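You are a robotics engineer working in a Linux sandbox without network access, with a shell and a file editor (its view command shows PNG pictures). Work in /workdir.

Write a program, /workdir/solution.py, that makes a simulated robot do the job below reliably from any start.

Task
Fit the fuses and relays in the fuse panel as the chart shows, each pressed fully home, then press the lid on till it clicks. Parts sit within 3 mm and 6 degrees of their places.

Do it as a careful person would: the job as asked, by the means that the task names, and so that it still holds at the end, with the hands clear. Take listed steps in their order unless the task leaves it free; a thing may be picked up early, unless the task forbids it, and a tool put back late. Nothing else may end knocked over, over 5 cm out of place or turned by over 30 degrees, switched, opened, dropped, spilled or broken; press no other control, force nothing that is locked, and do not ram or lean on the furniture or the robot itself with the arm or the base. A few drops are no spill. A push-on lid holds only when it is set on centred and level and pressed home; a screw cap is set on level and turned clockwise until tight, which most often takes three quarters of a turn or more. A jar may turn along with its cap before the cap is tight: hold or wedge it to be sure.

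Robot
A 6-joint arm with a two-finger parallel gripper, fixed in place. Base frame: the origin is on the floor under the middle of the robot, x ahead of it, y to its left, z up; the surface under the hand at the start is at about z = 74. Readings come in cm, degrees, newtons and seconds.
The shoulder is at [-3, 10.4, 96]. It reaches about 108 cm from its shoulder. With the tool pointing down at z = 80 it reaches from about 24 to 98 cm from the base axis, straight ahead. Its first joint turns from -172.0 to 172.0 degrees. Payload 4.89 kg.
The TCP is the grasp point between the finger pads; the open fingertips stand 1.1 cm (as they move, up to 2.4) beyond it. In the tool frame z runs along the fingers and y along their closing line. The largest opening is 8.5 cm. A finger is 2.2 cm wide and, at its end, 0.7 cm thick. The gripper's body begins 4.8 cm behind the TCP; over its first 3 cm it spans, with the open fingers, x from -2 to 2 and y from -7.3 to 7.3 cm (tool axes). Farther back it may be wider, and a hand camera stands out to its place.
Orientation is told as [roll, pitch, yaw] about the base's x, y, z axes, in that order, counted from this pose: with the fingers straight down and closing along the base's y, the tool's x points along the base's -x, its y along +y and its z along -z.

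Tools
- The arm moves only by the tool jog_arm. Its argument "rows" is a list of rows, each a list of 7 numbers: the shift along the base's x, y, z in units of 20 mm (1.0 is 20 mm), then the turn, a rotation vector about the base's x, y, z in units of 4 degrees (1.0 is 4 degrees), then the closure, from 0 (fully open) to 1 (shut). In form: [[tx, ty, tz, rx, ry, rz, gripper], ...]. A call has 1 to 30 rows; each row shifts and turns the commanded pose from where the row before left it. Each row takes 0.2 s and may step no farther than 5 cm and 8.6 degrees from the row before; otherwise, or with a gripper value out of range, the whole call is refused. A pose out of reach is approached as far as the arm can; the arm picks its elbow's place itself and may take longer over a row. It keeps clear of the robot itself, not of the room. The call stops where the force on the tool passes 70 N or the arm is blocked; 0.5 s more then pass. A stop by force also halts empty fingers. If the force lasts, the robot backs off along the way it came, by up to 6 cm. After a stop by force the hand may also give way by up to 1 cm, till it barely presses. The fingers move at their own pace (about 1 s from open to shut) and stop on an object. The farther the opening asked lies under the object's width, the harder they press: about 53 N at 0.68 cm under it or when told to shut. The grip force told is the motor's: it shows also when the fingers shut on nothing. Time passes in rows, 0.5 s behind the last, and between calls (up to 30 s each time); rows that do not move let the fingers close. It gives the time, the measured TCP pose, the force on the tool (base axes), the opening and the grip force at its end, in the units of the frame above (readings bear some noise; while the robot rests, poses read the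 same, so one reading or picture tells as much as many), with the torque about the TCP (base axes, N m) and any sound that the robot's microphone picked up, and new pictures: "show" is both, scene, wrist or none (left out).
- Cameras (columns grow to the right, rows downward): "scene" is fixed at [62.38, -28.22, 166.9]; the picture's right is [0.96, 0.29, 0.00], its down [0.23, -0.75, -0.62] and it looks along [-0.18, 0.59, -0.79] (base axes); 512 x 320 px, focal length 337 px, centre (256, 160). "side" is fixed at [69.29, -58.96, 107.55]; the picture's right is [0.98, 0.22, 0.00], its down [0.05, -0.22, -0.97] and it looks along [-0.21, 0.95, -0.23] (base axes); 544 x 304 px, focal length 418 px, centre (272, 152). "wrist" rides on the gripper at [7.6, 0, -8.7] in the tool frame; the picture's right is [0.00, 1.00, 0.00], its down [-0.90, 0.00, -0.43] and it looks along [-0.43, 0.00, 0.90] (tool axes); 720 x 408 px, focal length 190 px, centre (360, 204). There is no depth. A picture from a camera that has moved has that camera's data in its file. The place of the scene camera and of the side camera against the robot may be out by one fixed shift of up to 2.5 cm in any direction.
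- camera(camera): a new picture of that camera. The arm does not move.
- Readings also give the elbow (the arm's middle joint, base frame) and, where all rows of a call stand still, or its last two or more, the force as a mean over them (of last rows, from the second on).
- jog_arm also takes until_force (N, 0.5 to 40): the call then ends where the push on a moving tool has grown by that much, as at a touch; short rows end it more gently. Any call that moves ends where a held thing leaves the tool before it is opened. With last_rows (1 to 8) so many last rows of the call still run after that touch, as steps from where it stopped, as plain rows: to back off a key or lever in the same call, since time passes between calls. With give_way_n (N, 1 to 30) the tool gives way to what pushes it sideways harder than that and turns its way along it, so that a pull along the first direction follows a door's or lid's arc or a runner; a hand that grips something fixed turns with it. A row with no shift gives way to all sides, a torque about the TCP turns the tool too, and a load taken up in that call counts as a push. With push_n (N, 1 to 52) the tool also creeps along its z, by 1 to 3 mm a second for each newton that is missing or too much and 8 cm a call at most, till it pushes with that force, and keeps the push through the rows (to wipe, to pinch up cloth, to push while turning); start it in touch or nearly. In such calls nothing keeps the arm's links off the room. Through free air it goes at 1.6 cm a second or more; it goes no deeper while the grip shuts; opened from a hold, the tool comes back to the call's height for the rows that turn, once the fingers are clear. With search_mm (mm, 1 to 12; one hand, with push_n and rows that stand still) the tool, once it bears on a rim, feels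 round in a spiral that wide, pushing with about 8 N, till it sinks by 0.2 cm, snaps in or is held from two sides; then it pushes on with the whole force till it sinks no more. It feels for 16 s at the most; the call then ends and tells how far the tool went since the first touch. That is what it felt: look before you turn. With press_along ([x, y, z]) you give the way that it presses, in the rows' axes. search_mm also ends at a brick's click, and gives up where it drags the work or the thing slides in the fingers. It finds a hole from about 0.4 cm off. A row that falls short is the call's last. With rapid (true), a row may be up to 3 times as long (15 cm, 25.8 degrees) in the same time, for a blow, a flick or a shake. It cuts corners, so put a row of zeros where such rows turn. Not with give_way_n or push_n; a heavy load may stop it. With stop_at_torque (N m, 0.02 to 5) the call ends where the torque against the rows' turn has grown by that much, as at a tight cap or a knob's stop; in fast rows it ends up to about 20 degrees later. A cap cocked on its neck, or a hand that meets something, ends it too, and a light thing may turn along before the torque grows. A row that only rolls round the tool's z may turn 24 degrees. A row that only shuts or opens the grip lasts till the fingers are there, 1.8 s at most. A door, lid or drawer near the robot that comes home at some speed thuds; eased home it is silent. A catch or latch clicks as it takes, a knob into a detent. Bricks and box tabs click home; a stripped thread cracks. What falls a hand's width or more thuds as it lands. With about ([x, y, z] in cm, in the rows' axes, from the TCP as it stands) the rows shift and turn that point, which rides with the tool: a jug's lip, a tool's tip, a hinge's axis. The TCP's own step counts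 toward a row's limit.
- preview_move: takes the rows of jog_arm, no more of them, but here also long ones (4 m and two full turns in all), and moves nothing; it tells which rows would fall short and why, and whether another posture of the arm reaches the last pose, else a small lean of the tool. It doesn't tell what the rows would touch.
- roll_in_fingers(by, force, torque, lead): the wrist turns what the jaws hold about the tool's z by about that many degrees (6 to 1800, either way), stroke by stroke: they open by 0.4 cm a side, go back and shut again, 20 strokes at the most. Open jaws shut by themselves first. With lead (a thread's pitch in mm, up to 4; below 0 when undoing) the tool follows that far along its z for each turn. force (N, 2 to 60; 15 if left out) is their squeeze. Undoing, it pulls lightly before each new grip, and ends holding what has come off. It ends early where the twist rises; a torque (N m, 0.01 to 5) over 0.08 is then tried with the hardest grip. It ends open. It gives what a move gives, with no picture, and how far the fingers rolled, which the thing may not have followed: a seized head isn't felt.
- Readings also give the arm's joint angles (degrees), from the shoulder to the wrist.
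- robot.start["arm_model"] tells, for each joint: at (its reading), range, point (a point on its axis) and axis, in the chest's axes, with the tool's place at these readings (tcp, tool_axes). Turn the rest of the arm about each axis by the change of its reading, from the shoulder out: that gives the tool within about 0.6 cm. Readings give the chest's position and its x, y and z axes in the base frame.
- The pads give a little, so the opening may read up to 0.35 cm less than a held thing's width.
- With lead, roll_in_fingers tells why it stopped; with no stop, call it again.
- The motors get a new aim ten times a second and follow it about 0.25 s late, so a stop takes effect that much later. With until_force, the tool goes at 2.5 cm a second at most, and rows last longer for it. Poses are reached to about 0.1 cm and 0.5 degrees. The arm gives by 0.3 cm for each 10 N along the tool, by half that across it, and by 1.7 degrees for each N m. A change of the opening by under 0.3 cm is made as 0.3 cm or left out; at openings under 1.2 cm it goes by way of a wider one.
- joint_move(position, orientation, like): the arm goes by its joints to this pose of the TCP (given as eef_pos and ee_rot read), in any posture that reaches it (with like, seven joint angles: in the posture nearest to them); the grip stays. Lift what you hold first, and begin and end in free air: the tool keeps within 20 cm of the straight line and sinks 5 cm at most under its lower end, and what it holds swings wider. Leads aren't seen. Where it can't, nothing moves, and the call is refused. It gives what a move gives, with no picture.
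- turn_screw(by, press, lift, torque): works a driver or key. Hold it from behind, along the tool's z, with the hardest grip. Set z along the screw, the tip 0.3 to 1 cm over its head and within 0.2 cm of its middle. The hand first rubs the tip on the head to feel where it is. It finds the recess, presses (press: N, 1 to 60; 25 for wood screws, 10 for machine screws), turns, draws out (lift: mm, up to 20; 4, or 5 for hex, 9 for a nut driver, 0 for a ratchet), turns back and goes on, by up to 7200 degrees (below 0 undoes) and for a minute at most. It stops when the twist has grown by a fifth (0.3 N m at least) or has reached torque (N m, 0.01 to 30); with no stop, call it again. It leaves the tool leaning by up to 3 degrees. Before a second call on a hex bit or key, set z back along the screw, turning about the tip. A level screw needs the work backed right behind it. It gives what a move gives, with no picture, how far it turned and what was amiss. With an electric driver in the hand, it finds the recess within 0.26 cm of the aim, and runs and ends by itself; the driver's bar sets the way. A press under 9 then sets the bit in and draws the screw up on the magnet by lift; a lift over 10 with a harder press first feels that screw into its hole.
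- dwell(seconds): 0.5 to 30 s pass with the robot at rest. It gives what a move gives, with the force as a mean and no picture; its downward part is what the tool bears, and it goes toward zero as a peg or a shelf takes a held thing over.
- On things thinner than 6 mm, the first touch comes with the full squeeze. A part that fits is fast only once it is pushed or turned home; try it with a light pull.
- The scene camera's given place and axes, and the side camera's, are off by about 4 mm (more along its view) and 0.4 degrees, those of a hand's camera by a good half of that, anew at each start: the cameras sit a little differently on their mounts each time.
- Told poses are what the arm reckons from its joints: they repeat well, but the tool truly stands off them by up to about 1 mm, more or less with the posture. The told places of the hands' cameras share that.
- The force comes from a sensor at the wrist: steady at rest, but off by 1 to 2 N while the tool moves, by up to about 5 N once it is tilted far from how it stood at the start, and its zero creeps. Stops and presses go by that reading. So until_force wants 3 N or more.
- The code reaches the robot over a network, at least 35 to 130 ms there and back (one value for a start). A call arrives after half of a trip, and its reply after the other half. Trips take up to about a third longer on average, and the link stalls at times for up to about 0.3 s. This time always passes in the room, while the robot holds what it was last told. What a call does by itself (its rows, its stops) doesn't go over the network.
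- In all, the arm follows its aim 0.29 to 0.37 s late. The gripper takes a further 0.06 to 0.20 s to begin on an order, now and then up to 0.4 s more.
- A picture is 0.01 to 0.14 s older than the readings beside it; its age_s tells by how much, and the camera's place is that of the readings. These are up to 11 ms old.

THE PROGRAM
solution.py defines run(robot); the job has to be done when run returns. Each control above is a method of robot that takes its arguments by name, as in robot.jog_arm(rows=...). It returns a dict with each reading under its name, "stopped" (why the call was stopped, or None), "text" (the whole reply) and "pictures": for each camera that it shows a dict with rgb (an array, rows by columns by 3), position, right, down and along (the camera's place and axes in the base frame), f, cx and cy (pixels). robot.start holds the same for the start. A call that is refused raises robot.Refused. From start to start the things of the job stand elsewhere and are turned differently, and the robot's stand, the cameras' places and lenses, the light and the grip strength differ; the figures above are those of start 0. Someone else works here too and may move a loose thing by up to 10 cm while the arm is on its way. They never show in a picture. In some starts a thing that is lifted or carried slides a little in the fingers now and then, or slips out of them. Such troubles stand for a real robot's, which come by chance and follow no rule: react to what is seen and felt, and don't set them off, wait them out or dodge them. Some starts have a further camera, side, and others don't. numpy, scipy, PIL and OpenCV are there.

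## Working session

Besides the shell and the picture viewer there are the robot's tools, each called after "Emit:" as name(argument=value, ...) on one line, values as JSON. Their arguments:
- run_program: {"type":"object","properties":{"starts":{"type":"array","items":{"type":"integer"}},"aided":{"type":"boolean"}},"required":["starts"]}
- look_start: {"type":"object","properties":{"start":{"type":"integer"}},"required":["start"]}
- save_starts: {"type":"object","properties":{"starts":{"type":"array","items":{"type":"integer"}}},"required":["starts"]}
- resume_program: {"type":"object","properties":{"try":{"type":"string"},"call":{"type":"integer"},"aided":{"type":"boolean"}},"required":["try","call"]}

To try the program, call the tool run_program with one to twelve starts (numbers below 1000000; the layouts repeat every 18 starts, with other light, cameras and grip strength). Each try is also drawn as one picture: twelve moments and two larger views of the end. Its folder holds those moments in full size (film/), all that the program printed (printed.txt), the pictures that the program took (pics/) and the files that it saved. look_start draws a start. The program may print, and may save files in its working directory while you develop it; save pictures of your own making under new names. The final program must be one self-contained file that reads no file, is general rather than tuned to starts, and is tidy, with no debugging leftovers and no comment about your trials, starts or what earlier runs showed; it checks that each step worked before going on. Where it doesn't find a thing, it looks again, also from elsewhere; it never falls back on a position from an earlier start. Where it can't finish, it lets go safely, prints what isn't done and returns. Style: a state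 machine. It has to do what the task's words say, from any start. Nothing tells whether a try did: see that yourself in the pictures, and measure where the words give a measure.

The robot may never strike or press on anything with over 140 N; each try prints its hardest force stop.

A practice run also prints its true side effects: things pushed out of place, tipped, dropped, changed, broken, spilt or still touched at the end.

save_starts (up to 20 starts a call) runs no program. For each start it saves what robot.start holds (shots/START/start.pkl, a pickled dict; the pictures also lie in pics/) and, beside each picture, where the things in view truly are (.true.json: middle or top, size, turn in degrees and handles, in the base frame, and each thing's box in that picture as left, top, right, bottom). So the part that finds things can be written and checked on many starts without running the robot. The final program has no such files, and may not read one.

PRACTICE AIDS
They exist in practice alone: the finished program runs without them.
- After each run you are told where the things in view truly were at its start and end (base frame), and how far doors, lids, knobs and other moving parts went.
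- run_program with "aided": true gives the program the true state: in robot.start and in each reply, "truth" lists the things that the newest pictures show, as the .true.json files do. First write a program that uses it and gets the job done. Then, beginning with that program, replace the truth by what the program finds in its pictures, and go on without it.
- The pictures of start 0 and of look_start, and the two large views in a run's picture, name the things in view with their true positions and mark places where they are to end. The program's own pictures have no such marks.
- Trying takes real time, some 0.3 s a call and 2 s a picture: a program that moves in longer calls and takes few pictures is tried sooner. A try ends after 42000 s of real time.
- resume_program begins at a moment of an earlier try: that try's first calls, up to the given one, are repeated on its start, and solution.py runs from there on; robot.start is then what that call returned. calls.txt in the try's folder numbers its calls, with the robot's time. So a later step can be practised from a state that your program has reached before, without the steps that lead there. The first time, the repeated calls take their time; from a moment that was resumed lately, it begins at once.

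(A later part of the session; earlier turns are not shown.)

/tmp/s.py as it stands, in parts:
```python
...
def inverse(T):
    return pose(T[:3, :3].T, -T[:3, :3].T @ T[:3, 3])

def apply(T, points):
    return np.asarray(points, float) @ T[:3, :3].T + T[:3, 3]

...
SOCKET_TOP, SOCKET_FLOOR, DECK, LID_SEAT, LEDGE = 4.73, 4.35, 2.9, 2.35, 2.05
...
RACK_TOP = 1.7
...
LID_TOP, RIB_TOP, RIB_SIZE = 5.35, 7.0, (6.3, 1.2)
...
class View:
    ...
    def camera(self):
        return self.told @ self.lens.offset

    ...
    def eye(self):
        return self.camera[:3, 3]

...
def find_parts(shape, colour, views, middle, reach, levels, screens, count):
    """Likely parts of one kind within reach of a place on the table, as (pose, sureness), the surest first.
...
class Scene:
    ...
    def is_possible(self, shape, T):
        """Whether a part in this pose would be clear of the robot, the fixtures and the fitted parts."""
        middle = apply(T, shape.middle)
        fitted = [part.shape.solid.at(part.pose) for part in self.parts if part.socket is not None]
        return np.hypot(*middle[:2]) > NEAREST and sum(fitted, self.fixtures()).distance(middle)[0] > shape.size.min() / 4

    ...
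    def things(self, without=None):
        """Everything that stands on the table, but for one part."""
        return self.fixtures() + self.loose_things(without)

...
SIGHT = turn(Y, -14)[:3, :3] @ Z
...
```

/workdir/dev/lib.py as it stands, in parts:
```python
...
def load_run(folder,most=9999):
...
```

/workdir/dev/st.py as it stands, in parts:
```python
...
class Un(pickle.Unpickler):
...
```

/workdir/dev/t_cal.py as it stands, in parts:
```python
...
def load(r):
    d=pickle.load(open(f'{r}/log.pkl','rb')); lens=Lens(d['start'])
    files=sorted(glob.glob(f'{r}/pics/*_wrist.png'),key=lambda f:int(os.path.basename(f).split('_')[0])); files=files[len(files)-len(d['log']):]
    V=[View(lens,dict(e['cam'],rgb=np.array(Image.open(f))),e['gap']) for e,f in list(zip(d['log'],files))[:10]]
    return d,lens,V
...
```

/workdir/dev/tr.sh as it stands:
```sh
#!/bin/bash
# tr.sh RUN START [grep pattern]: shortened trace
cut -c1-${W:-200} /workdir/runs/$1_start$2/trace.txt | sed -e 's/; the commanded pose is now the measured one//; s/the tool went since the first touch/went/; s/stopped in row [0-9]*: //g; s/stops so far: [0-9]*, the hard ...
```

```bash
cd /workdir; W=150 dev/tr.sh 018 47 | sed -n 360,402p; echo ...; W=150 dev/tr.sh 018 47 | grep -n "black relay" | tail -50
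```

```text
 hold [-0.03 0. -0.02] [-0.05 -0.03 0.06] 0.93 2.81
 call 539 touch [-2.2 -3. -1.7]
542 pic 127 t 1424.4 choose
542 pic 127 t 1424.4 inspect black relay set 2 mv 4
 refit 2 0.94 0.96 [4.02 -14.99 2.45] [0. 0. 1.]
546 pic 129 t 1434.6 take black relay set 2 mv 4
 key 1.9
 refit 3 0.95 0.98 [4.01 -14.99 2.45] [0. 0. 1.]
 key 1.92
 grasp insert 0 4.0 1.79 0.01
553 pic 130 t 1452.8 insert black relay set 2 mv 5
 CHAOS drop black relay -37.3 -6.6
556 pic 130 t 1460.7 search black relay set 2 mv 5
 search 0.61 [-13.05 -5.43 2.08]
562 pic 133 t 1474.3 choose
562 pic 133 t 1474.3 inspect green fuse set 0 mv 0
 refit 1 0.94 0.94 [24.9 10. 0.85] [-0.82 0.58 -0.06]
564 pic 134 t 1496.8 take green fuse set 0 mv 0
 refit 2 0.87 0.88 [24.98 10.1 0.62] [-0.82 0.57 0. ]
 grasp lay 2 4.63 0.58 0.0
571 pic 135 t 1509.8 lay green fuse set 0 mv 1
 hold [-0.08 0.02 -0.05] [0.03 0.03 -0.06] 0.87 3.41
 call 575 touch [0.4 -0.5 0.6]
578 pic 136 t 1524.7 choose
578 pic 136 t 1524.7 inspect green fuse set 0 mv 1
 refit 1 0.88 0.88 [13.96 -15.1 0.44] [-0.54 -0.84 0. ]
580 pic 137 t 1529.4 take green fuse set 0 mv 1
 refit 2 0.78 0.69 [13.94 -15.1 0.44] [-0.55 -0.84 0. ]
 grasp stand 0 4.12 -0.37 40.0
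587 pic 138 t 1545.9 stand green fuse set 0 mv 2
 hold [-0.08 0.05 0.12] [-0. 0.04 0. ] 0.72 2.89
 line up [-0. 0.02 0.03] 0.89
 call 592 touch [-3.2 -0.3 -1.2]
 rack [0.04 0.06 -0.16] [-3.2 -0.3 -1.2]
595 pic 139 t 1563.8 choose
595 pic 139 t 1563.8 inspect green fuse set 0 mv 2
 refit 1 0.67 0.67 [21.39 -4.96 2.34] [0. 0. 1.]
597 pic 140 t 1570.0 take green fuse set 0 mv 2
 key 1
 refit 2 0.64 0.58 [21.27 -5.09 2.71] [0. 0. 1.]
 key 1
 grasp insert 1 2.09 1.74 0.0
604 pic 141 t 1587.2 insert green fuse set 0 mv 3
...
900: found black relay 0.66 [-6. -7.]
902:1287 pic 338 t 3505.8 inspect black relay set 0 mv 0
904:1291 pic 340 t 3544.9 take black relay set 0 mv 0
910:1299 pic 341 t 3565.7 inspect black relay set 1 mv 1
912:1303 pic 343 t 3572.0 take black relay set 1 mv 1
919:1313 pic 345 t 3599.5 inspect black relay set 2 mv 2
921:1317 pic 347 t 3605.7 take black relay set 2 mv 2
925:1319 pic 348 t 3614.6 inspect black relay set 3 mv 2
927:1323 pic 350 t 3624.4 take black relay set 3 mv 2
937:1335 pic 353 t 3663.6 inspect black relay set 4 mv 3
939:1339 pic 355 t 3672.5 take black relay set 4 mv 3
944:1343 pic 357 t 3685.2 inspect black relay set 5 mv 3
946:1347 pic 359 t 3695.4 search black relay set 5 mv 3
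949:1353 pic 362 t 3708.4 inspect black relay set 6 mv 3
951:1357 pic 364 t 3736.7 search black relay set 6 mv 3
954:1363 pic 367 t 3749.8 inspect black relay set 7 mv 3
956:1367 pic 369 t 3781.1 take black relay set 7 mv 3
959:1369 pic 370 t 3796.4 inspect black relay set 8 mv 3
961:1373 pic 372 t 3808.4 take black relay set 8 mv 3
965:1375 pic 373 t 3815.6 inspect black relay set 9 mv 3
967:1379 pic 375 t 3827.6 take black relay set 9 mv 3
973:1383 pic 377 t 3843.5 inspect black relay set 10 mv 3
975:1387 pic 379 t 3854.4 search black relay set 10 mv 3
1009:1393 pic 382 t 3867.5 survey black relay set 11 mv 3
1011: found black relay 0.57 [6. 6.]
1013:1413 pic 392 t 3923.1 inspect black relay set 0 mv 0
1015:1417 pic 394 t 3963.2 search black relay set 0 mv 0
1018:1423 pic 397 t 3976.4 inspect black relay set 1 mv 0
1020:1427 pic 399 t 4010.3 search black relay set 1 mv 0
1023:1433 pic 402 t 4023.6 inspect black relay set 2 mv 0
1025:1437 pic 404 t 4054.3 take black relay set 2 mv 0
1031:1443 pic 407 t 4077.8 inspect black relay set 3 mv 0
1033:1447 pic 409 t 4088.3 search black relay set 3 mv 0
1036:1453 pic 412 t 4101.6 inspect black relay set 4 mv 0
1038:1457 pic 414 t 4132.3 take black relay set 4 mv 0
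1044:1461 pic 416 t 4150.0 inspect black relay set 5 mv 0
1046:1465 pic 418 t 4160.1 take black relay set 5 mv 0
1052:1469 pic 420 t 4176.2 inspect black relay set 6 mv 0
1054:1473 pic 422 t 4186.6 take black relay set 6 mv 0
1058:1475 pic 423 t 4195.3 inspect black relay set 7 mv 0
1060:1479 pic 425 t 4207.0 take black relay set 7 mv 0
1064:1482 pic 426 t 4217.4 inspect black relay set 8 mv 0
1066:1486 pic 428 t 4229.8 take black relay set 8 mv 0
1070:1488 pic 429 t 4237.2 inspect black relay set 9 mv 0
1072:1492 pic 431 t 4247.8 take black relay set 9 mv 0
1078:1500 pic 432 t 4267.7 inspect black relay set 10 mv 1
1080:1504 pic 434 t 4276.3 take black relay set 10 mv 1
1087:1510 pic 437 t 4301.2 inspect black relay set 11 mv 1
1089:1514 pic 439 t 4309.4 take black relay set 11 mv 1
1094:1518 pic 441 t 4322.5 finish black relay set 12 mv 1
```

View /workdir/runs/018_start47/film.png

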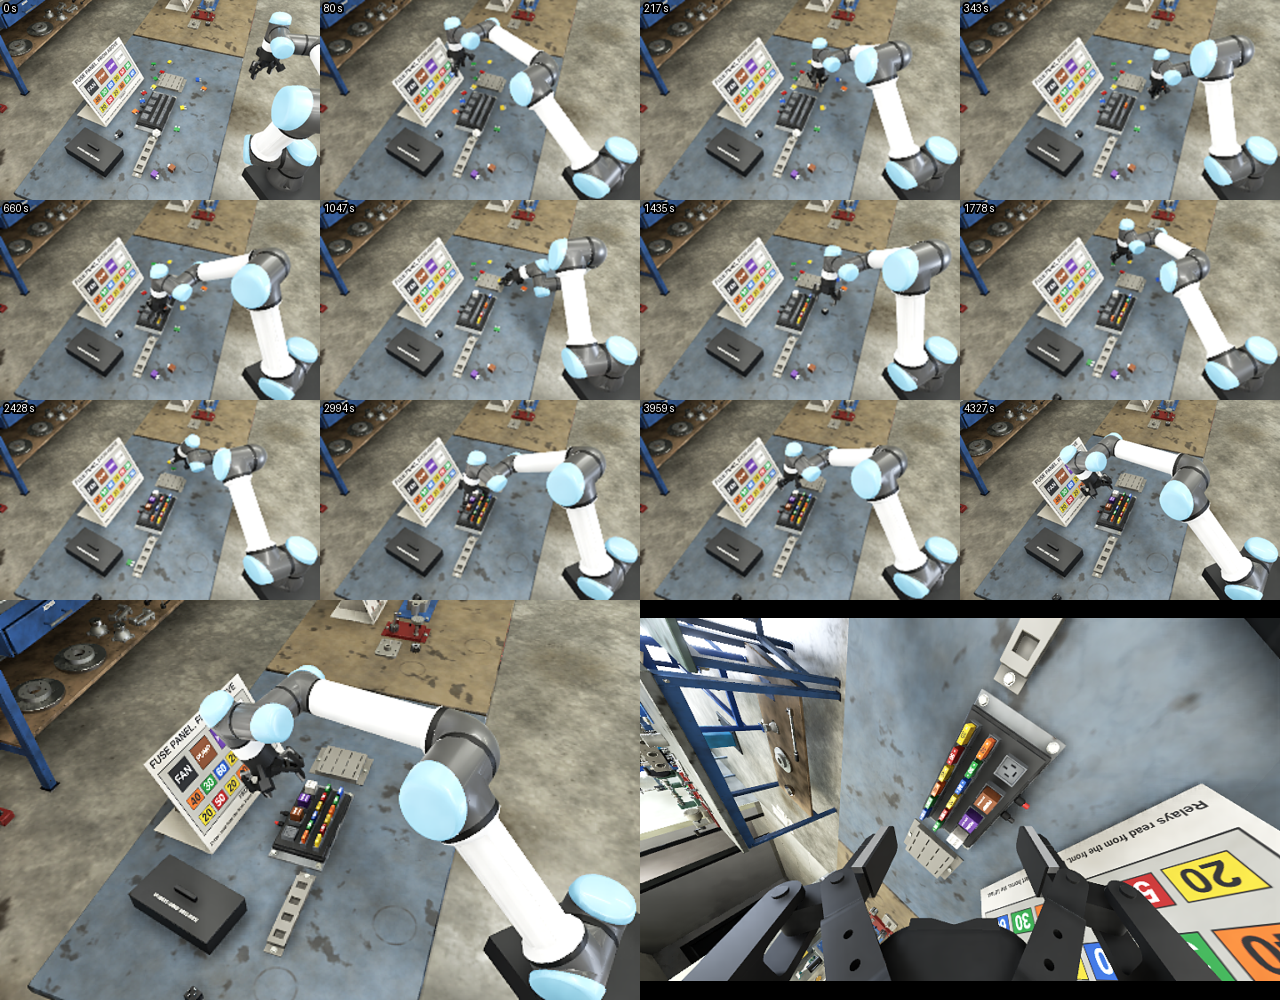

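```bash
cd /workdir; W=150 dev/tr.sh 018 47 | sed -n '770,1030p' | grep -v "^ call\|choose$" | cut -c1-110 | grep -A60 -m1 "black relay" | head -150; ls runs/018_start47 | head -100 | tr '\n' ' '
```

```text
1137 pic 266 t 2969.4 inspect black relay set 5 mv 5
 refit 2 0.6 0.58 [-6.36 1.82 6.25] [-0.2 0.23 0.95]
1141 pic 268 t 2998.5 search black relay set 5 mv 5
 search 0.5 [-5.82 0.78 5.35]
1147 pic 271 t 3011.3 inspect black relay set 6 mv 5
 refit 2 0.54 0.56 [-5.46 1.16 4.03] [0. 0. 1.]
1151 pic 273 t 3039.3 search black relay set 6 mv 5
 search 0.69 [8.81 -3.06 3.69]
1157 pic 276 t 3052.2 inspect black relay set 7 mv 5
 refit 2 0.42 0.38 [9.93 -3. 3.53] [0. 0. 1.]
1161 pic 278 t 3078.3 search black relay set 7 mv 5
 search 0.71 [-14.62 -2.78 1.79]
 search 0.7 [0.29 3.69 3.7 ]
 search 0.68 [5.44 3.53 3.97]
 search 0.63 [-8.48 -3.24 4.05]
 search 0.63 [-8.48 -3.24 4.05]
 search 0.59 [11.52 2.77 4.04]
 search 0.58 [11.5 2.76 4.04]
 search 0.56 [-8.85 -2.89 4.04]
 search 0.53 [-13.01 -2.75 1.71]
 search 0.52 [-5.7 1.63 5.22]
 search 0.51 [11.45 -4.36 3.74]
 search 0.5 [4.67 -3.1 3.93]
 search 0.5 [-5.49 1.83 4.05]
 search 0.5 [5.76 -3.19 4. ]
 search 0.49 [-5.11 1.32 5.44]
 search 0.48 [-2.88 -6.48 3.82]
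 search 0.45 [-4.93 -6.17 3.95]
 search 0.44 [5.66 1.21 4. ]
 search 0.44 [0.11 1.38 4.03]
 search 0.44 [11.52 -3.22 3.86]
 search 0.43 [5.39 1.31 3.71]
 search 0.43 [11.19 -3.23 3.82]
 search 0.43 [-3.13 -6.37 3.42]
 search 0.43 [10.91 -6.33 4. ]
 search 0.42 [0.12 1.51 4.58]
 search 0.4 [0.71 -6.18 4.08]
 search 0.38 [-7.82 -6.36 3.82]
 search 0.3 [18.8 -15.8 1.4]
 search 0.3 [0.01 5.42 3.62]
 search -0.01 [11.86 -16.49 1.4 ]
 search -0.23 [6.04 -20.86 2.45]
1167 pic 281 t 3091.3 survey black relay set 8 mv 5
 lid 0.77 0.71 [-35.19 19.09 0.01]
 found black relay 0.59 [4. 1.]
1187 pic 291 t 3147.5 inspect black relay set 0 mv 0
 refit 2 0.41 0.33 [5.34 1.1 4.21] [0. 0. 1.]
1191 pic 293 t 3187.0 search black relay set 0 mv 0
 search 0.66 [-5.69 -6.09 3.69]
1197 pic 296 t 3200.2 inspect black relay set 1 mv 0
 refit 2 0.53 0.57 [-6.87 -6.45 3.93] [0. -1. 0.]
1201 pic 298 t 3228.3 take black relay set 1 mv 0
 refit 3 0.42 0.21 [-6.91 -6.45 3.92] [0. -1. 0.]
1203 pic 299 t 3235.0 inspect black relay set 2 mv 0
 refit 2 0.5 0.37 [-7.92 -6.52 3.71] [-0.17 -0.98 -0.09]
1207 pic 301 t 3244.7 take black relay set 2 mv 0
 refit 3 0.37 0.11 [-8.58 -6.91 3.93] [0. 0. 1.]
1209 pic 302 t 3251.9 inspect black relay set 3 mv 0
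 refit 2 0.65 0.72 [-9.41 -6.62 3.42] [0. 0. 1.]
1213 pic 304 t 3261.8 search black relay set 3 mv 0
 search 0.65 [-5.67 3.19 3.75]
calls.txt film film.png log.pkl pics printed.txt solution.py state_1005.pkl state_1023.pkl state_1037.pkl state_1043.pkl state_1063.pkl state_1080.pkl state_1097.pkl state_1111.pkl state_1117.pkl state_1127.pkl state_1137.pkl state_114.pkl state_1147.pkl state_1157.pkl state_1167.pkl state_1187.pkl state_1197.pkl state_1203.pkl state_1209.pkl state_1219.pkl state_1225.pkl state_1235.pkl state_1245.pkl state_1257.pkl state_1267.pkl state_1287.pkl state_1299.pkl state_1313.pkl state_1319.pkl state_132.pkl state_1335.pkl state_1343.pkl state_1353.pkl state_1363.pkl state_1369.pkl state_1375.pkl state_1383.pkl state_1393.pkl state_1413.pkl state_1423.pkl state_1433.pkl state_1443.pkl state_1453.pkl state_1461.pkl state_1469.pkl state_1475.pkl state_1482.pkl state_1488.pkl state_150.pkl state_1500.pkl state_1510.pkl state_1518.pkl state_165.pkl state_172.pkl state_188.pkl state_205.pkl state_219.pkl state_225.pkl state_242.pkl state_256.pkl state_262.pkl state_278.pkl state_296.pkl state_310.pkl state_316.pkl state_332.pkl state_350.pkl state_368.pkl state_386.pkl state_40.pkl state_406.pkl state_422.pkl state_428.pkl state_445.pkl state_459.pkl state_465.pkl state_485.pkl state_506.pkl state_524.pkl state_542.pkl state_562.pkl state_57.pkl state_578.pkl state_595.pkl state_613.pkl state_631.pkl state_649.pkl state_665.pkl state_671.pkl state_686.pkl state_704.pkl state_718.pkl state_724.pkl 
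```

```bash
cd /workdir; W=150 dev/tr.sh 018 47 | grep -n "survey\|found\|^ search" | tail -60; cat dev/st.py; sed -n 1,200p dev/lib.py
```

```text
878: search 0.51 [5.59 3.48 3.76]
879: search 0.5 [0.72 -6.24 3.39]
880: search 0.5 [-21.78 -5.9 2.6 ]
881: search 0.46 [-10.47 2.24 4.03]
882: search 0.45 [4.7 -3.08 3.7 ]
883: search 0.44 [4.98 3.11 3.52]
884: search 0.44 [-10.94 2.82 3.94]
885: search 0.44 [5.62 2.43 4.5 ]
886: search 0.43 [8. 0.37 3.55]
887: search 0.41 [-0.16 2.26 3.7 ]
888: search 0.4 [0.01 2.12 4.66]
889: search 0.39 [5.2 -2.55 3.66]
890: search 0.37 [-19.14 -7.74 2.14]
891: search 0.36 [9.59 -3.17 3.89]
892: search 0.31 [10.81 2.54 4.1 ]
893: search 0.3 [-15.6 -3.41 1.41]
894: search 0.29 [10.64 2.64 3.8 ]
895: search -0.03 [11.49 -16.71 2.45]
896: search -0.13 [5.01 -20.92 2.45]
898:1267 pic 328 t 3447.9 survey black relay set 9 mv 1
900: found black relay 0.66 [-6. -7.]
947: search 0.7 [-0.2 3.41 3.73]
952: search 0.58 [-8.65 -2.92 3.99]
976: search 0.66 [-10.83 3.5 4. ]
977: search 0.63 [7.1 -6.1 3.82]
978: search 0.62 [-11.1 3.12 3.45]
979: search 0.61 [3.17 -6.1 3.83]
980: search 0.6 [-10.84 3.65 3.84]
981: search 0.59 [8.08 -6.28 3.76]
982: search 0.58 [2.24 -6.15 3.69]
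983: search 0.57 [2.36 -6.42 3.66]
984: search 0.53 [-5.51 3.82 3.79]
985: search 0.53 [-5.51 3.82 3.79]
986: search 0.52 [-11.83 -2.92 4.26]
987: search 0.52 [-11.83 -2.92 4.26]
988: search 0.51 [-5.29 3.93 3.7 ]
989: search 0.47 [5.48 -3.11 3.77]
990: search 0.46 [5.51 -3.08 3.69]
991: search 0.45 [-29.13 6.71 3.82]
992: search 0.44 [-1.09 -2.37 3.76]
993: search 0.44 [-1.09 -2.37 3.76]
994: search 0.43 [0.22 4.49 3.93]
995: search 0.43 [5.63 1.05 4.78]
996: search 0.42 [0.59 -2.77 3.83]
997: search 0.41 [0.01 1.47 3.83]
998: search 0.41 [8.48 -6.1 3.93]
999: search 0.4 [5.65 0.85 5.14]
1000: search 0.39 [-0.31 1.29 3.83]
1001: search 0.39 [-0.28 1.15 3.64]
1002: search 0.37 [-13.79 -3.62 2.46]
1003: search 0.33 [-7.79 -6.23 4.06]
1004: search 0.27 [-22.29 -3.26 2.76]
1005: search 0.23 [-2.2 7.38 1.4 ]
1006: search 0.22 [-20.18 -7.55 1.41]
1007: search 0.19 [-30.77 -12.71 1.42]
1009:1393 pic 382 t 3867.5 survey black relay set 11 mv 3
1011: found black relay 0.57 [6. 6.]
1016: search 0.72 [-8.15 -2.71 4.3 ]
1021: search 0.67 [-7.67 1.77 6.03]
1034: search 0.56 [-6.51 1.99 6.23]
from lib import *
import lib
class Spy: pass
class Un(pickle.Unpickler):
    def persistent_load(s,k): return None if k=='ROBOT' else getattr(lib,k)
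lib.View.__setstate__=lambda v,d: vars(v).update(d,rgb=d['rgb'].astype(np.float32))
lib.Job.note=lambda j,*a: print('  ',*a)
def state(run,n):
    f=glob.glob(f'/workdir/runs/{run}*/state_{n}.pkl')[0]
    return Un(open(f,'rb')).load()[0]
import glob,pickle,json,time,sys,os
__name__='lib'
for _f in sorted(glob.glob('/workdir/src/*.py')): exec(compile(open(_f).read(),_f,'exec'))
np.set_printoptions(precision=2,suppress=True,linewidth=160)
def overlay(view,items,S=2,crop=None,pad=20):
    im=np.ascontiguousarray(view.rgb[...,::-1]).astype(np.uint8)
    pts=[]
    for shape,T,col in items:
        P=apply(T,shape.points); s=view.shows(P,shape.solid.at(T)); pts.append((view.project(P[s]),col))
    o=np.zeros(2,int)
    if crop is not None:
        if crop is True:
            A=np.vstack([p for p,_ in pts])
            if not len(A): return np.zeros((10,10,3),np.uint8)
            lo,hi=A.min(0)-pad,A.max(0)+pad
        else: c=view.project(crop); lo,hi=c-pad,c+pad
        o=np.clip(lo,0,view.size-2).astype(int); e=np.maximum(np.clip(hi,0,view.size).astype(int),o+2); im=im[o[1]:e[1],o[0]:e[0]]
    im=cv2.resize(im,None,fx=S,fy=S,interpolation=cv2.INTER_CUBIC)
    for p,col in pts:
        for q in (p-o)*S: cv2.circle(im,(int(q[0]),int(q[1])),1 if S>=3 else 0,col,-1)
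    return im
def label(im,t):
    im=np.ascontiguousarray(im); cv2.putText(im,t,(2,12),0,0.42,(0,0,0),3); cv2.putText(im,t,(2,12),0,0.42,(255,255,255),1); return im
def sheet(ims,name='/workdir/v/a.png',W=1500):
    rows=[];row=[];w=0
    for im in ims:
        im=im[:,:W]
        if w+im.shape[1]>W and row: rows.append(row);row=[];w=0
        row.append(im);w+=im.shape[1]+2
    rows.append(row)
    H=sum(max(i.shape[0] for i in r)+2 for r in rows); out=np.full((H,W+4,3),255,np.uint8);y=0
    for r in rows:
        x=0
        for i in r: out[y:y+i.shape[0],x:x+i.shape[1]]=i;x+=i.shape[1]+2
        y+=max(i.shape[0] for i in r)+2
    cv2.imwrite(name,out)
def xyyaw(T): return np.r_[T[:3,3],bearing(T[:3,0])]
from PIL import Image
def load_run(folder,most=9999):
    d=pickle.load(open(f'{folder}/log.pkl','rb')); lens=Lens(d['start']); lens.offset=d['res'].get('offset',np.eye(4))
    files=sorted(glob.glob(f'{folder}/pics/*_wrist.png'),key=lambda f:int(os.path.basename(f).split('_')[0])); files=files[len(files)-len(d['log']):]
    views=[]
    for e,f in list(zip(d['log'],files))[:most]:
        v=View(lens,dict(e['cam'],rgb=np.array(Image.open(f))),e['gap']); v.tag=e['tag']; v.truth=e['truth']; v.n=e['n']; views.append(v)
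    cal=[v for v in views if v.tag=='calibrate'][-7:]
    if 'gains' in d['res']: lens.gains=d['res']['gains']
    elif cal: balance_white(lens,cal,d['res']['panel'])
    return d,lens,views
def true_pose(t):
    sh=FUSE if 'fuse' in t['name'] else RELAY
    return sh,shift(*t['centre'])@turn(Z,t['yaw']-(90 if sh is RELAY else 0))@turn(X,t['tilt'])@shift(z=-(sh.size[2]-sh.pin_length)/2)
```

```bash
cd /workdir; for s in 47 48 49 50 51 52; do echo == $s; W=90 dev/tr.sh 018 $s | awk '/CHAOS drop (black|white)/{p=1;n=0} p&&/^[0-9]+ pic.* (inspect|take|search|lay|stand|insert|drag|confirm) /{ if ($0 !~ /black|white/) p=0 } p&&!/choose|call|key|hold|line up/{print; if(++n>22)p=0}'; done | cut -c1-80 | head -230
```

```text
== 47
 CHAOS drop white relay 21.4 -6.3
108 pic 33 t 280.9 search white relay set 0 mv 1
 search 0.8 [16.77 3.18 1.56]
114 pic 36 t 291.2 inspect white relay set 1 mv 1
 refit 2 0.83 0.84 [16.77 3.18 1.58] [-0.8 -0.58 -0.14]
118 pic 38 t 311.4 take white relay set 1 mv 1
 refit 3 0.81 0.91 [16.75 3.19 1.51] [-0.81 -0.57 -0.15]
 grasp lay 0 4.0 1.75 8.39
125 pic 39 t 333.5 lay white relay set 1 mv 2
132 pic 40 t 347.4 inspect white relay set 1 mv 2
 refit 2 0.9 0.9 [18. -17.01 1.4 ] [-0.61 -0.79 0. ]
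136 pic 42 t 354.9 take white relay set 1 mv 2
 refit 3 0.85 0.78 [18. -17.01 1.39] [-0.61 -0.79 0. ]
 grasp stand 0 4.0 1.16 50.0
143 pic 43 t 374.5 stand white relay set 1 mv 3
150 pic 44 t 391.1 inspect white relay set 1 mv 3
 refit 2 0.98 0.99 [17.98 -24.94 2.45] [0. 0. 1.]
154 pic 46 t 400.1 take white relay set 1 mv 3
 refit 3 0.97 0.97 [17.97 -24.94 2.45] [0. 0. 1.]
 grasp insert 0 4.0 1.79 0.0
161 pic 47 t 418.1 insert white relay set 1 mv 4
 touch [0.07 0.11 1.01]
 mark 165
 CHAOS drop black relay -37.3 -6.6
556 pic 130 t 1460.7 search black relay set 2 mv 5
 search 0.61 [-13.05 -5.43 2.08]
== 48
 CHAOS drop black relay -5.6 -0.2
245 pic 65 t 585.7 search black relay set 0 mv 2
 search 0.67 [-0.29 3.7 3.81]
251 pic 68 t 600.1 inspect black relay set 1 mv 2
 refit 2 0.69 0.64 [0.25 3.99 3.67] [-1. 0. -0.]
255 pic 70 t 631.0 take black relay set 1 mv 2
 refit 3 0.5 0.56 [0.16 5. 4.24] [-0.47 -0.28 0.84]
257 pic 71 t 640.0 inspect black relay set 2 mv 2
 refit 2 0.54 0.55 [-0.36 5.04 3.9 ] [-0. -0. 1.]
261 pic 73 t 651.7 search black relay set 2 mv 2
 search 0.71 [-5.47 4.19 3.73]
 CHAOS drop white relay 4.1 -3.1
823 pic 199 t 1977.0 search white relay set 0 mv 2
 search 0.65 [2.5 16.86 1.41]
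829 pic 202 t 1991.3 inspect white relay set 1 mv 2
 refit 2 0.81 0.8 [2.53 16.94 1.41] [0.62 -0.78 -0. ]
833 pic 204 t 2018.7 take white relay set 1 mv 2
 refit 3 0.84 0.92 [2.52 16.94 1.41] [0.63 -0.78 -0. ]
 grasp lay 0 4.0 0.6 40.0
841 pic 205 t 2046.4 lay white relay set 1 mv 3
847 pic 206 t 2059.5 inspect white relay set 1 mv 3
 refit 2 0.88 0.86 [27.92 -17.26 1.4 ] [-0.3 -0.96 -0. ]
852 pic 208 t 2071.4 take white relay set 1 mv 3
 refit 3 0.86 0.92 [27.9 -17.25 1.4 ] [-0.3 -0.95 -0. ]
 grasp stand 0 4.0 1.1 50.0
859 pic 209 t 2088.4 stand white relay set 1 mv 4
866 pic 210 t 2103.6 inspect white relay set 1 mv 4
 refit 2 1.03 1.01 [32.01 -25.02 2.45] [-0. -0. 1.]
870 pic 212 t 2112.1 take white relay set 1 mv 4
 refit 3 1.02 1.0 [32.01 -25.02 2.45] [-0. -0. 1.]
 grasp insert 1 4.0 1.8 0.0
877 pic 213 t 2129.8 insert white relay set 1 mv 5
 touch [0.04 -0.04 1.24]
 mark 881
== 49
 CHAOS drop white relay -12.9 3.1
656 pic 152 t 1594.0 search white relay set 0 mv 2
 search 0.82 [-26.3 3.1 1.3]
662 pic 155 t 1606.5 inspect white relay set 1 mv 2
 refit 2 0.88 0.91 [-26.29 3.13 1.3 ] [-0. 0. -1.]
666 pic 157 t 1629.9 take white relay set 1 mv 2
 refit 3 0.85 0.79 [-26.29 3.12 1.3 ] [-0. 0. -1.]
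 grasp lay 1 4.0 1.66 30.0
673 pic 158 t 1654.0 lay white relay set 1 mv 3
680 pic 159 t 1668.9 inspect white relay set 1 mv 3
 refit 2 0.91 0.87 [-31.99 -14.97 1.4 ] [0.89 -0.46 -0. ]
684 pic 161 t 1678.2 take white relay set 1 mv 3
 refit 3 0.82 0.67 [-31.99 -14.97 1.39] [0.89 -0.46 -0. ]
 grasp stand 1 4.0 1.09 40.01
691 pic 162 t 1695.2 stand white relay set 1 mv 4
698 pic 163 t 1710.8 inspect white relay set 1 mv 4
 refit 2 0.93 0.92 [-23.95 -15.08 2.44] [0. -0. 1.]
702 pic 165 t 1719.5 take white relay set 1 mv 4
 refit 3 0.95 0.98 [-23.94 -15.08 2.45] [0. -0. 1.]
 grasp insert 0 4.0 1.79 0.0
709 pic 166 t 1735.8 insert white relay set 1 mv 5
 touch [0.06 0.04 1.06]
 mark 714
== 50
 CHAOS drop black relay -8.0 -5.0
653 pic 149 t 1532.0 search black relay set 0 mv 2
 search 0.92 [-8.49 -9.22 1.41]
659 pic 152 t 1546.1 inspect black relay set 1 mv 2
 refit 2 0.96 0.98 [-8.46 -9.25 1.4 ] [0.09 1. -0. ]
663 pic 154 t 1577.4 take black relay set 1 mv 2
 refit 3 0.95 0.95 [-8.47 -9.25 1.4 ] [0.09 1. 0. ]
 grasp lay 0 4.0 1.77 0.01
670 pic 155 t 1597.8 lay black relay set 1 mv 3
677 pic 156 t 1614.0 inspect black relay set 1 mv 3
 refit 2 0.98 0.97 [15.97 -14.97 1.39] [-0.17 -0.99 -0. ]
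682 pic 158 t 1625.9 take black relay set 1 mv 3
 refit 3 0.9 0.81 [15.96 -14.98 1.38] [-0.17 -0.99 -0. ]
 grasp stand 0 4.0 1.09 50.01
689 pic 159 t 1642.6 stand black relay set 1 mv 4
696 pic 160 t 1657.5 inspect black relay set 1 mv 4
 refit 2 1.01 1.01 [18. -22.99 2.44] [0. -0. 1.]
700 pic 162 t 1665.9 take black relay set 1 mv 4
 refit 3 1.01 1.02 [18. -22.98 2.44] [0. -0. 1.]
 grasp insert 0 4.0 1.79 0.0
707 pic 163 t 1682.9 insert black relay set 1 mv 5
 touch [0.04 0. 0.96]
 mark 711
== 51
 CHAOS drop white relay -4.7 0.1
307 pic 80 t 745.9 search white relay set 0 mv 3
 search 0.9 [1.23 0.94 5.65]
313 pic 83 t 758.4 inspect white relay set 1 mv 3
 refit 2 0.9 0.9 [1.2 0.93 5.56] [-0. 0.52 0.86]
317 pic 85 t 777.1 take white relay set 1 mv 3
 refit 3 0.92 0.96 [1.21 0.93 5.59] [0. 0.52 0.85]
 grasp stand 0 4.0 1.7 21.58
324 pic 86 t 794.8 stand white relay set 1 mv 4
330 pic 87 t 808.8 inspect white relay set 1 mv 4
 refit 2 0.91 0.92 [31.62 -14.85 1.38] [0.79 -0.61 -0. ]
334 pic 89 t 818.5 take white relay set 1 mv 4
 refit 3 0.83 0.8 [31.63 -14.85 1.38] [0.79 -0.61 -0. ]
 grasp stand 0 4.0 0.97 40.0
341 pic 90 t 836.0 stand white relay set 1 mv 5
348 pic 91 t 851.0 inspect white relay set 1 mv 5
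 refit 2 0.95 1.02 [31.99 -15.12 2.43] [0. 0. 1.]
352 pic 93 t 859.9 take white relay set 1 mv 5
 refit 3 0.98 1.02 [31.98 -15.12 2.43] [0. 0. 1.]
 grasp insert 0 4.0 1.8 0.0
359 pic 94 t 877.2 insert white relay set 1 mv 6
 touch [-0.04 -0.01 1. ]
 mark 363
== 52
```

```bash
cd /workdir/dev; cat > t_search.py <<'E'
from st import *
import re
def cases(pat, colours):
    for folder in sorted(glob.glob(f'/workdir/runs/{pat}')):
        L = [l for l in open(folder + '/trace.txt') if re.match(r'\d+ pic', l)]
        for a, b in zip(L, L[1:]):
            w = a.split()
            if w[5] == 'search' and w[6] in colours and b.split()[5] == 'choose':
                yield folder, int(w[0]), int(b.split()[0]), w[6], w[7]
if __name__ in ('__main__', 'lib'):
  if os.path.basename(sys.argv[0]) == 't_search.py':
    last = None; seen = Counter()
    for folder, n0, n1, colour, kind in cases(sys.argv[1], sys.argv[2].split(',')):
        seen[folder, colour] += 1
        if seen[folder, colour] > 5: continue
        if folder != last: d, lens, views = load_run(folder); last = folder
        job = Un(open(f'{folder}/state_{n1}.pkl', 'rb')).load()[0]; scene, part = job.scene, job.part
        vs = [v for v in views if n0 < v.n <= n1]
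        if len(vs) < 3: continue
        A = np.array([v.camera[:3, :3] @ SIGHT for v in vs]); middle = np.mean([v.eye + a * (v.eye[2] - scene.table) / -a[2] for v, a in zip(vs, A)], 0)
        tr = [t for v in vs for t in (v.truth or []) if t['name'].startswith(colour + ' ' + kind)]
        P = inverse(scene.panel); t0 = time.time()
        found = find_parts(part.shape, colour, vs, middle, 18, (0, RACK_TOP, SOCKET_TOP, LID_TOP), scene.things(part), 1)
        found = [(T, s) for T, s in found if scene.is_possible(part.shape, T)]
        def err(T): return min([np.linalg.norm(apply(T, part.shape.middle) - t['centre']) for t in tr], default=99)
        real = [s for T, s in found if err(T) < 1.5]
        print(os.path.basename(folder), n0, colour, 'true', apply(P, tr[0]['centre']).round(1) if tr else None, 'real', np.round(real[:1], 2), 'phantoms', [(round(s, 2), apply(P @ T, part.shape.middle).round(1).tolist()) for T, s in found if err(T) >= 1.5][:2], round(time.time() - t0), flush=True)
E
export OMP_NUM_THREADS=1; (python3 t_search.py '018_start4*' black,white > /tmp/a.txt 2>&1 &  python3 t_search.py '01[567]_start*' black,white > /tmp/b.txt 2>&1; python3 t_search.py '018_start5*' black,white >> /tmp/b.txt 2>&1; wait); cat /tmp/a.txt /tmp/b.txt
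```

```text
018_start47 108 white true [17.1  3.5  1.7] real [0.8] phantoms [(np.float64(0.6), [-1.2, -1.1, 6.2]), (np.float64(0.49), [24.7, 23.1, 5.5])] 14
018_start47 479 black true [-20.3   2.8   1.4] real [0.85] phantoms [(np.float64(0.64), [-16.8, 27.5, 3.1]), (np.float64(0.61), [-11.3, 5.5, 3.8])] 24
018_start47 499 black true [ 18.8 -11.2   1.9] real [0.9] phantoms [(np.float64(0.72), [1.0, -1.4, 6.7]), (np.float64(0.65), [5.1, 3.0, 3.9])] 13
018_start47 556 black true None real [] phantoms [(np.float64(0.61), [-13.2, -5.4, 2.1]), (np.float64(0.54), [-17.0, -3.9, 3.8])] 19
018_start47 1121 black true None real [] phantoms [(np.float64(0.62), [-11.2, 3.3, 3.6]), (np.float64(0.59), [-5.6, 3.3, 3.6])] 21
018_start47 1131 black true None real [] phantoms [(np.float64(0.56), [-6.4, 2.1, 7.3]), (np.float64(0.55), [-6.4, 1.6, 6.0])] 28
018_start48 245 black true [-5.4  1.1  5.5] real [] phantoms [(np.float64(0.67), [-3.1, -3.6, 5.7]), (np.float64(0.63), [4.8, -2.3, 6.0])] 23
018_start48 261 black true [-5.4  1.1  5.5] real [] phantoms [(np.float64(0.71), [-5.6, 4.2, 3.8]), (np.float64(0.66), [-5.3, 4.2, 3.8])] 28
018_start48 823 white true [ 2.1 17.5  1.5] real [0.65] phantoms [(np.float64(0.41), [-2.8, 2.9, 5.7]), (np.float64(0.41), [-12.7, -4.9, 7.1])] 21
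018_start48 1399 black true [-5.4  4.2  5.9] real [0.75] phantoms [(np.float64(0.69), [-5.4, 5.2, 4.2]), (np.float64(0.61), [-16.9, -3.6, 2.4])] 24
018_start49 656 white true [-26.3   3.1   1.9] real [0.82] phantoms [(np.float64(0.46), [2.4, -1.8, 5.6]), (np.float64(0.46), [7.8, 3.1, 6.0])] 14
015_start17 354 white true None real [] phantoms [(np.float64(0.73), [-10.2, -13.8, 1.4]), (np.float64(0.61), [-1.7, -4.2, 5.9])] 10
015_start26 696 white true [8.1 3.6 5.1] real [] phantoms [(np.float64(0.62), [-24.7, 36.0, 1.4]), (np.float64(0.4), [-14.2, 26.2, 3.2])] 8
015_start26 706 white true [8.1 3.6 5.1] real [] phantoms [(np.float64(0.52), [-20.8, 41.5, 2.7]), (np.float64(0.51), [-14.4, 32.2, 2.5])] 12
015_start26 736 white true [8.1 3.6 5.1] real [] phantoms [(np.float64(0.64), [-9.0, 43.1, 2.5]), (np.float64(0.42), [-22.4, 44.2, 1.4])] 9
015_start26 766 white true [8.1 3.6 5.1] real [] phantoms [(np.float64(0.56), [-13.1, 43.9, 1.4]), (np.float64(0.4), [-14.3, 25.9, 3.4])] 11
015_start26 776 white true [8.1 3.6 5.1] real [] phantoms [(np.float64(0.44), [-14.5, 32.5, 2.5]), (np.float64(0.38), [-30.6, 44.3, 1.4])] 10
016_start19 141 black true [-28.4 -10.1   1.9] real [0.97] phantoms [(np.float64(0.68), [-8.9, 1.0, 4.0]), (np.float64(0.61), [-7.7, -6.5, 3.9])] 13
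016_start30 739 black true [-14.5 -10.3   1.4] real [] phantoms [(np.float64(0.34), [35.2, 47.4, 2.5]), (np.float64(0.3), [32.5, 26.3, 1.7])] 8
016_start30 749 black true [-14.5 -10.3   1.4] real [] phantoms [(np.float64(0.37), [32.5, 26.8, 1.8]), (np.float64(0.36), [32.5, 26.5, 1.8])] 7
016_start30 759 black true [-14.5 -10.3   1.4] real [] phantoms [(np.float64(0.64), [12.3, 2.7, 3.5]), (np.float64(0.52), [29.3, 4.9, 2.7])] 10
016_start30 831 black true [-14.5 -10.3   1.4] real [] phantoms [] 4
018_start50 653 black true [-8.5 -9.8  1.3] real [0.92] phantoms [(np.float64(0.67), [8.4, -6.7, 3.9]), (np.float64(0.63), [8.6, -6.7, 3.7])] 22
018_start51 307 white true [1.1 0.5 6. ] real [0.97] phantoms [(np.float64(0.54), [-19.6, -3.8, 2.8]), (np.float64(0.47), [-26.8, 4.0, 6.3])] 12bash:  9247 Killed                     python3 t_search.py '01[567]_start*' black,white > /tmp/b.txt 2>&1
```

```bash
cd /workdir; cp -r src /tmp/src_018; cat dev/ed.py; cat dev/t_close.py; cat dev/t_sv.py
```

```text
def sub(p,a,b,n=1):
    p='/workdir/src/'+p if '/' not in p else p
    s=open(p).read(); assert s.count(a)>=1,(p,a)
    if n: assert s.count(a)==n,(p,a,s.count(a))
    open(p,'w').write(s.replace(a,b))
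def between(p,a,b,new):
    p='/workdir/src/'+p if '/' not in p else p
    s=open(p).read(); i=s.index(a); k=s.index(b,i); open(p,'w').write(s[:i]+new+s[k:])
M,S,P,J,A,V,F,PA,L='30_models.py 55_scene.py 65_planning.py 70_job.py 50_arm.py 40_vision.py 45_finding.py 47_parts.py 60_looking.py'.split()
from lib import *
import multiprocessing as mp
cv2.setNumThreads(1)
D=[c for c in pickle.load(open('close.pkl','rb')) if sys.argv[1] in c['t']['name'] and 'start11' not in c['run']]
def one(c):
    lens=Lens(c['start']); lens.offset,lens.gains=c['offset'],c['gains']
    vs=[View(lens,dict(cam,rgb=np.array(Image.open(f))),g) for cam,f,g in c['views']]
    sc=Scene(); sc.panel,sc.chart=c['panel'],c['chart']; t=c['t']; col=t['name'].split()[0]
    sh=FUSE if 'fuse' in t['name'] else RELAY
    T,s=fit_part(sh,col,vs,np.array(t['centre'])+(.3,-.3,.2),sc.panel[2,3],sc.fixtures())
    p=apply(T,(0,0,(sh.size[2]-sh.pin_length)/2)); e=np.linalg.norm(p-t['centre']); tilt=angle_between(T[:3,2],Z)
    ims=[]
    if e>.25 or s<.6:
        for v in vs:
            m=v.likeness(col); ims.append(label(overlay(v,[(sh,T,(255,0,255))],2,p,42),c['run'][-2:]+' %.2f e%.1f'%(s,e))); v.rgb=np.dstack([m*255]*3); ims.append(overlay(v,[],2,p,42))
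    return c['run']+' '+t['name'],e,s,tilt,t['tilt'],ims
def work(rs,q): q.put([one(r) for r in rs])
q=mp.Queue(); ps=[mp.Process(target=work,args=(D[k::2],q)) for k in (0,1)]; [p.start() for p in ps]
O=q.get()+q.get()
for o in O:
    if o[-1]: print(o[0],np.array(o[1:5]))
print(len(O),'sure',np.percentile([o[2] for o in O],(0,5,25,50)),'err',np.percentile([o[1] for o in O],(50,90,100)))
ims=sum((o[-1] for o in O),[])
if ims: sheet(ims[:64],W=1400)
from lib import *
import multiprocessing as mp
cv2.setNumThreads(1)
COLS=sys.argv[2].split(',') if len(sys.argv)>2 else sum(COLOURS.values(),())
def one(r):
    d,lens,V=load_run(r,45); sc=Scene(); sc.panel,sc.chart=d['res']['panel'],d['res']['chart']; sc.table=sc.panel[2,3]
    k=([v.tag for v in V]+['inspect']).index('inspect');
    if not any(v.tag=='survey' for v in V): return r,[]
    vs=[v for v in V[:k] if v.tag!='read_chart'][-18:]
    truth=[]
    for v in vs[::-1]:
        for t in v.truth or []:
            if 'centre' in t and t['name'].endswith(('fuse','relay')) and all(np.linalg.norm(np.subtract(t['centre'],u['centre']))>.5 for u in truth): truth.append(t)
    lid=find_lid(vs[-8:],sc.panel[:3,3],50,sc.fixtures()); sc.lid=Part(LID,'black',lid.pose)
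    out=[];S=[]
    for sh in (FUSE,RELAY):
        for col in COLOURS[sh]:
            if col not in COLS: continue
            ths=[t for t in truth if t['name'].startswith(col)]; hit=set(); s=''
            for T,sure in find_parts(sh,col,vs,sc.panel[:3,3],70,(0,),sc.things(),len(ths)):
                if not sc.is_possible(sh,T): continue
                c=apply(T,(0,0,(sh.size[2]-sh.pin_length)/2)); e=[np.linalg.norm(c-t['centre']) for t in ths]; k=int(np.argmin(e))
                if e[k]<1.5:
                    if k not in hit: S.append((col,1,sure)); s+=' %.2f'%sure if sure<.65 else ''
                    hit.add(k)
                else:
                    S.append((col,0,sure))
                    if sure>0.35: s+=' [%.2f %s]'%(sure,apply(inverse(sc.panel),c).round()[:2].astype(int))
            if len(hit)<len(ths): s+=' MISS'
            if s: out.append(col+s)
    return f"{r[-11:]} "+' | '.join(out),S
def safe(r):
    try: return one(r)
    except Exception as e: return r+repr(e),[]
def work(rs,q): q.put([safe(r) for r in rs])
R=sorted(sum([glob.glob(f'/workdir/runs/{a}') for a in sys.argv[1].split(',')],[]))
q=mp.Queue(); ps=[mp.Process(target=work,args=(R[k::2],q)) for k in (0,1)]; [p.start() for p in ps]
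O=sorted(q.get()+q.get()); print('\n'.join(o for o,_ in O)); S=sum((s for _,s in O),[])
for col in COLS: print(col,'true',np.percentile([s for c,t,s in S if c==col and t],(0,10,50)),'false',np.percentile([s for c,t,s in S if c==col and not t] or [0],(50,90,100)))
```

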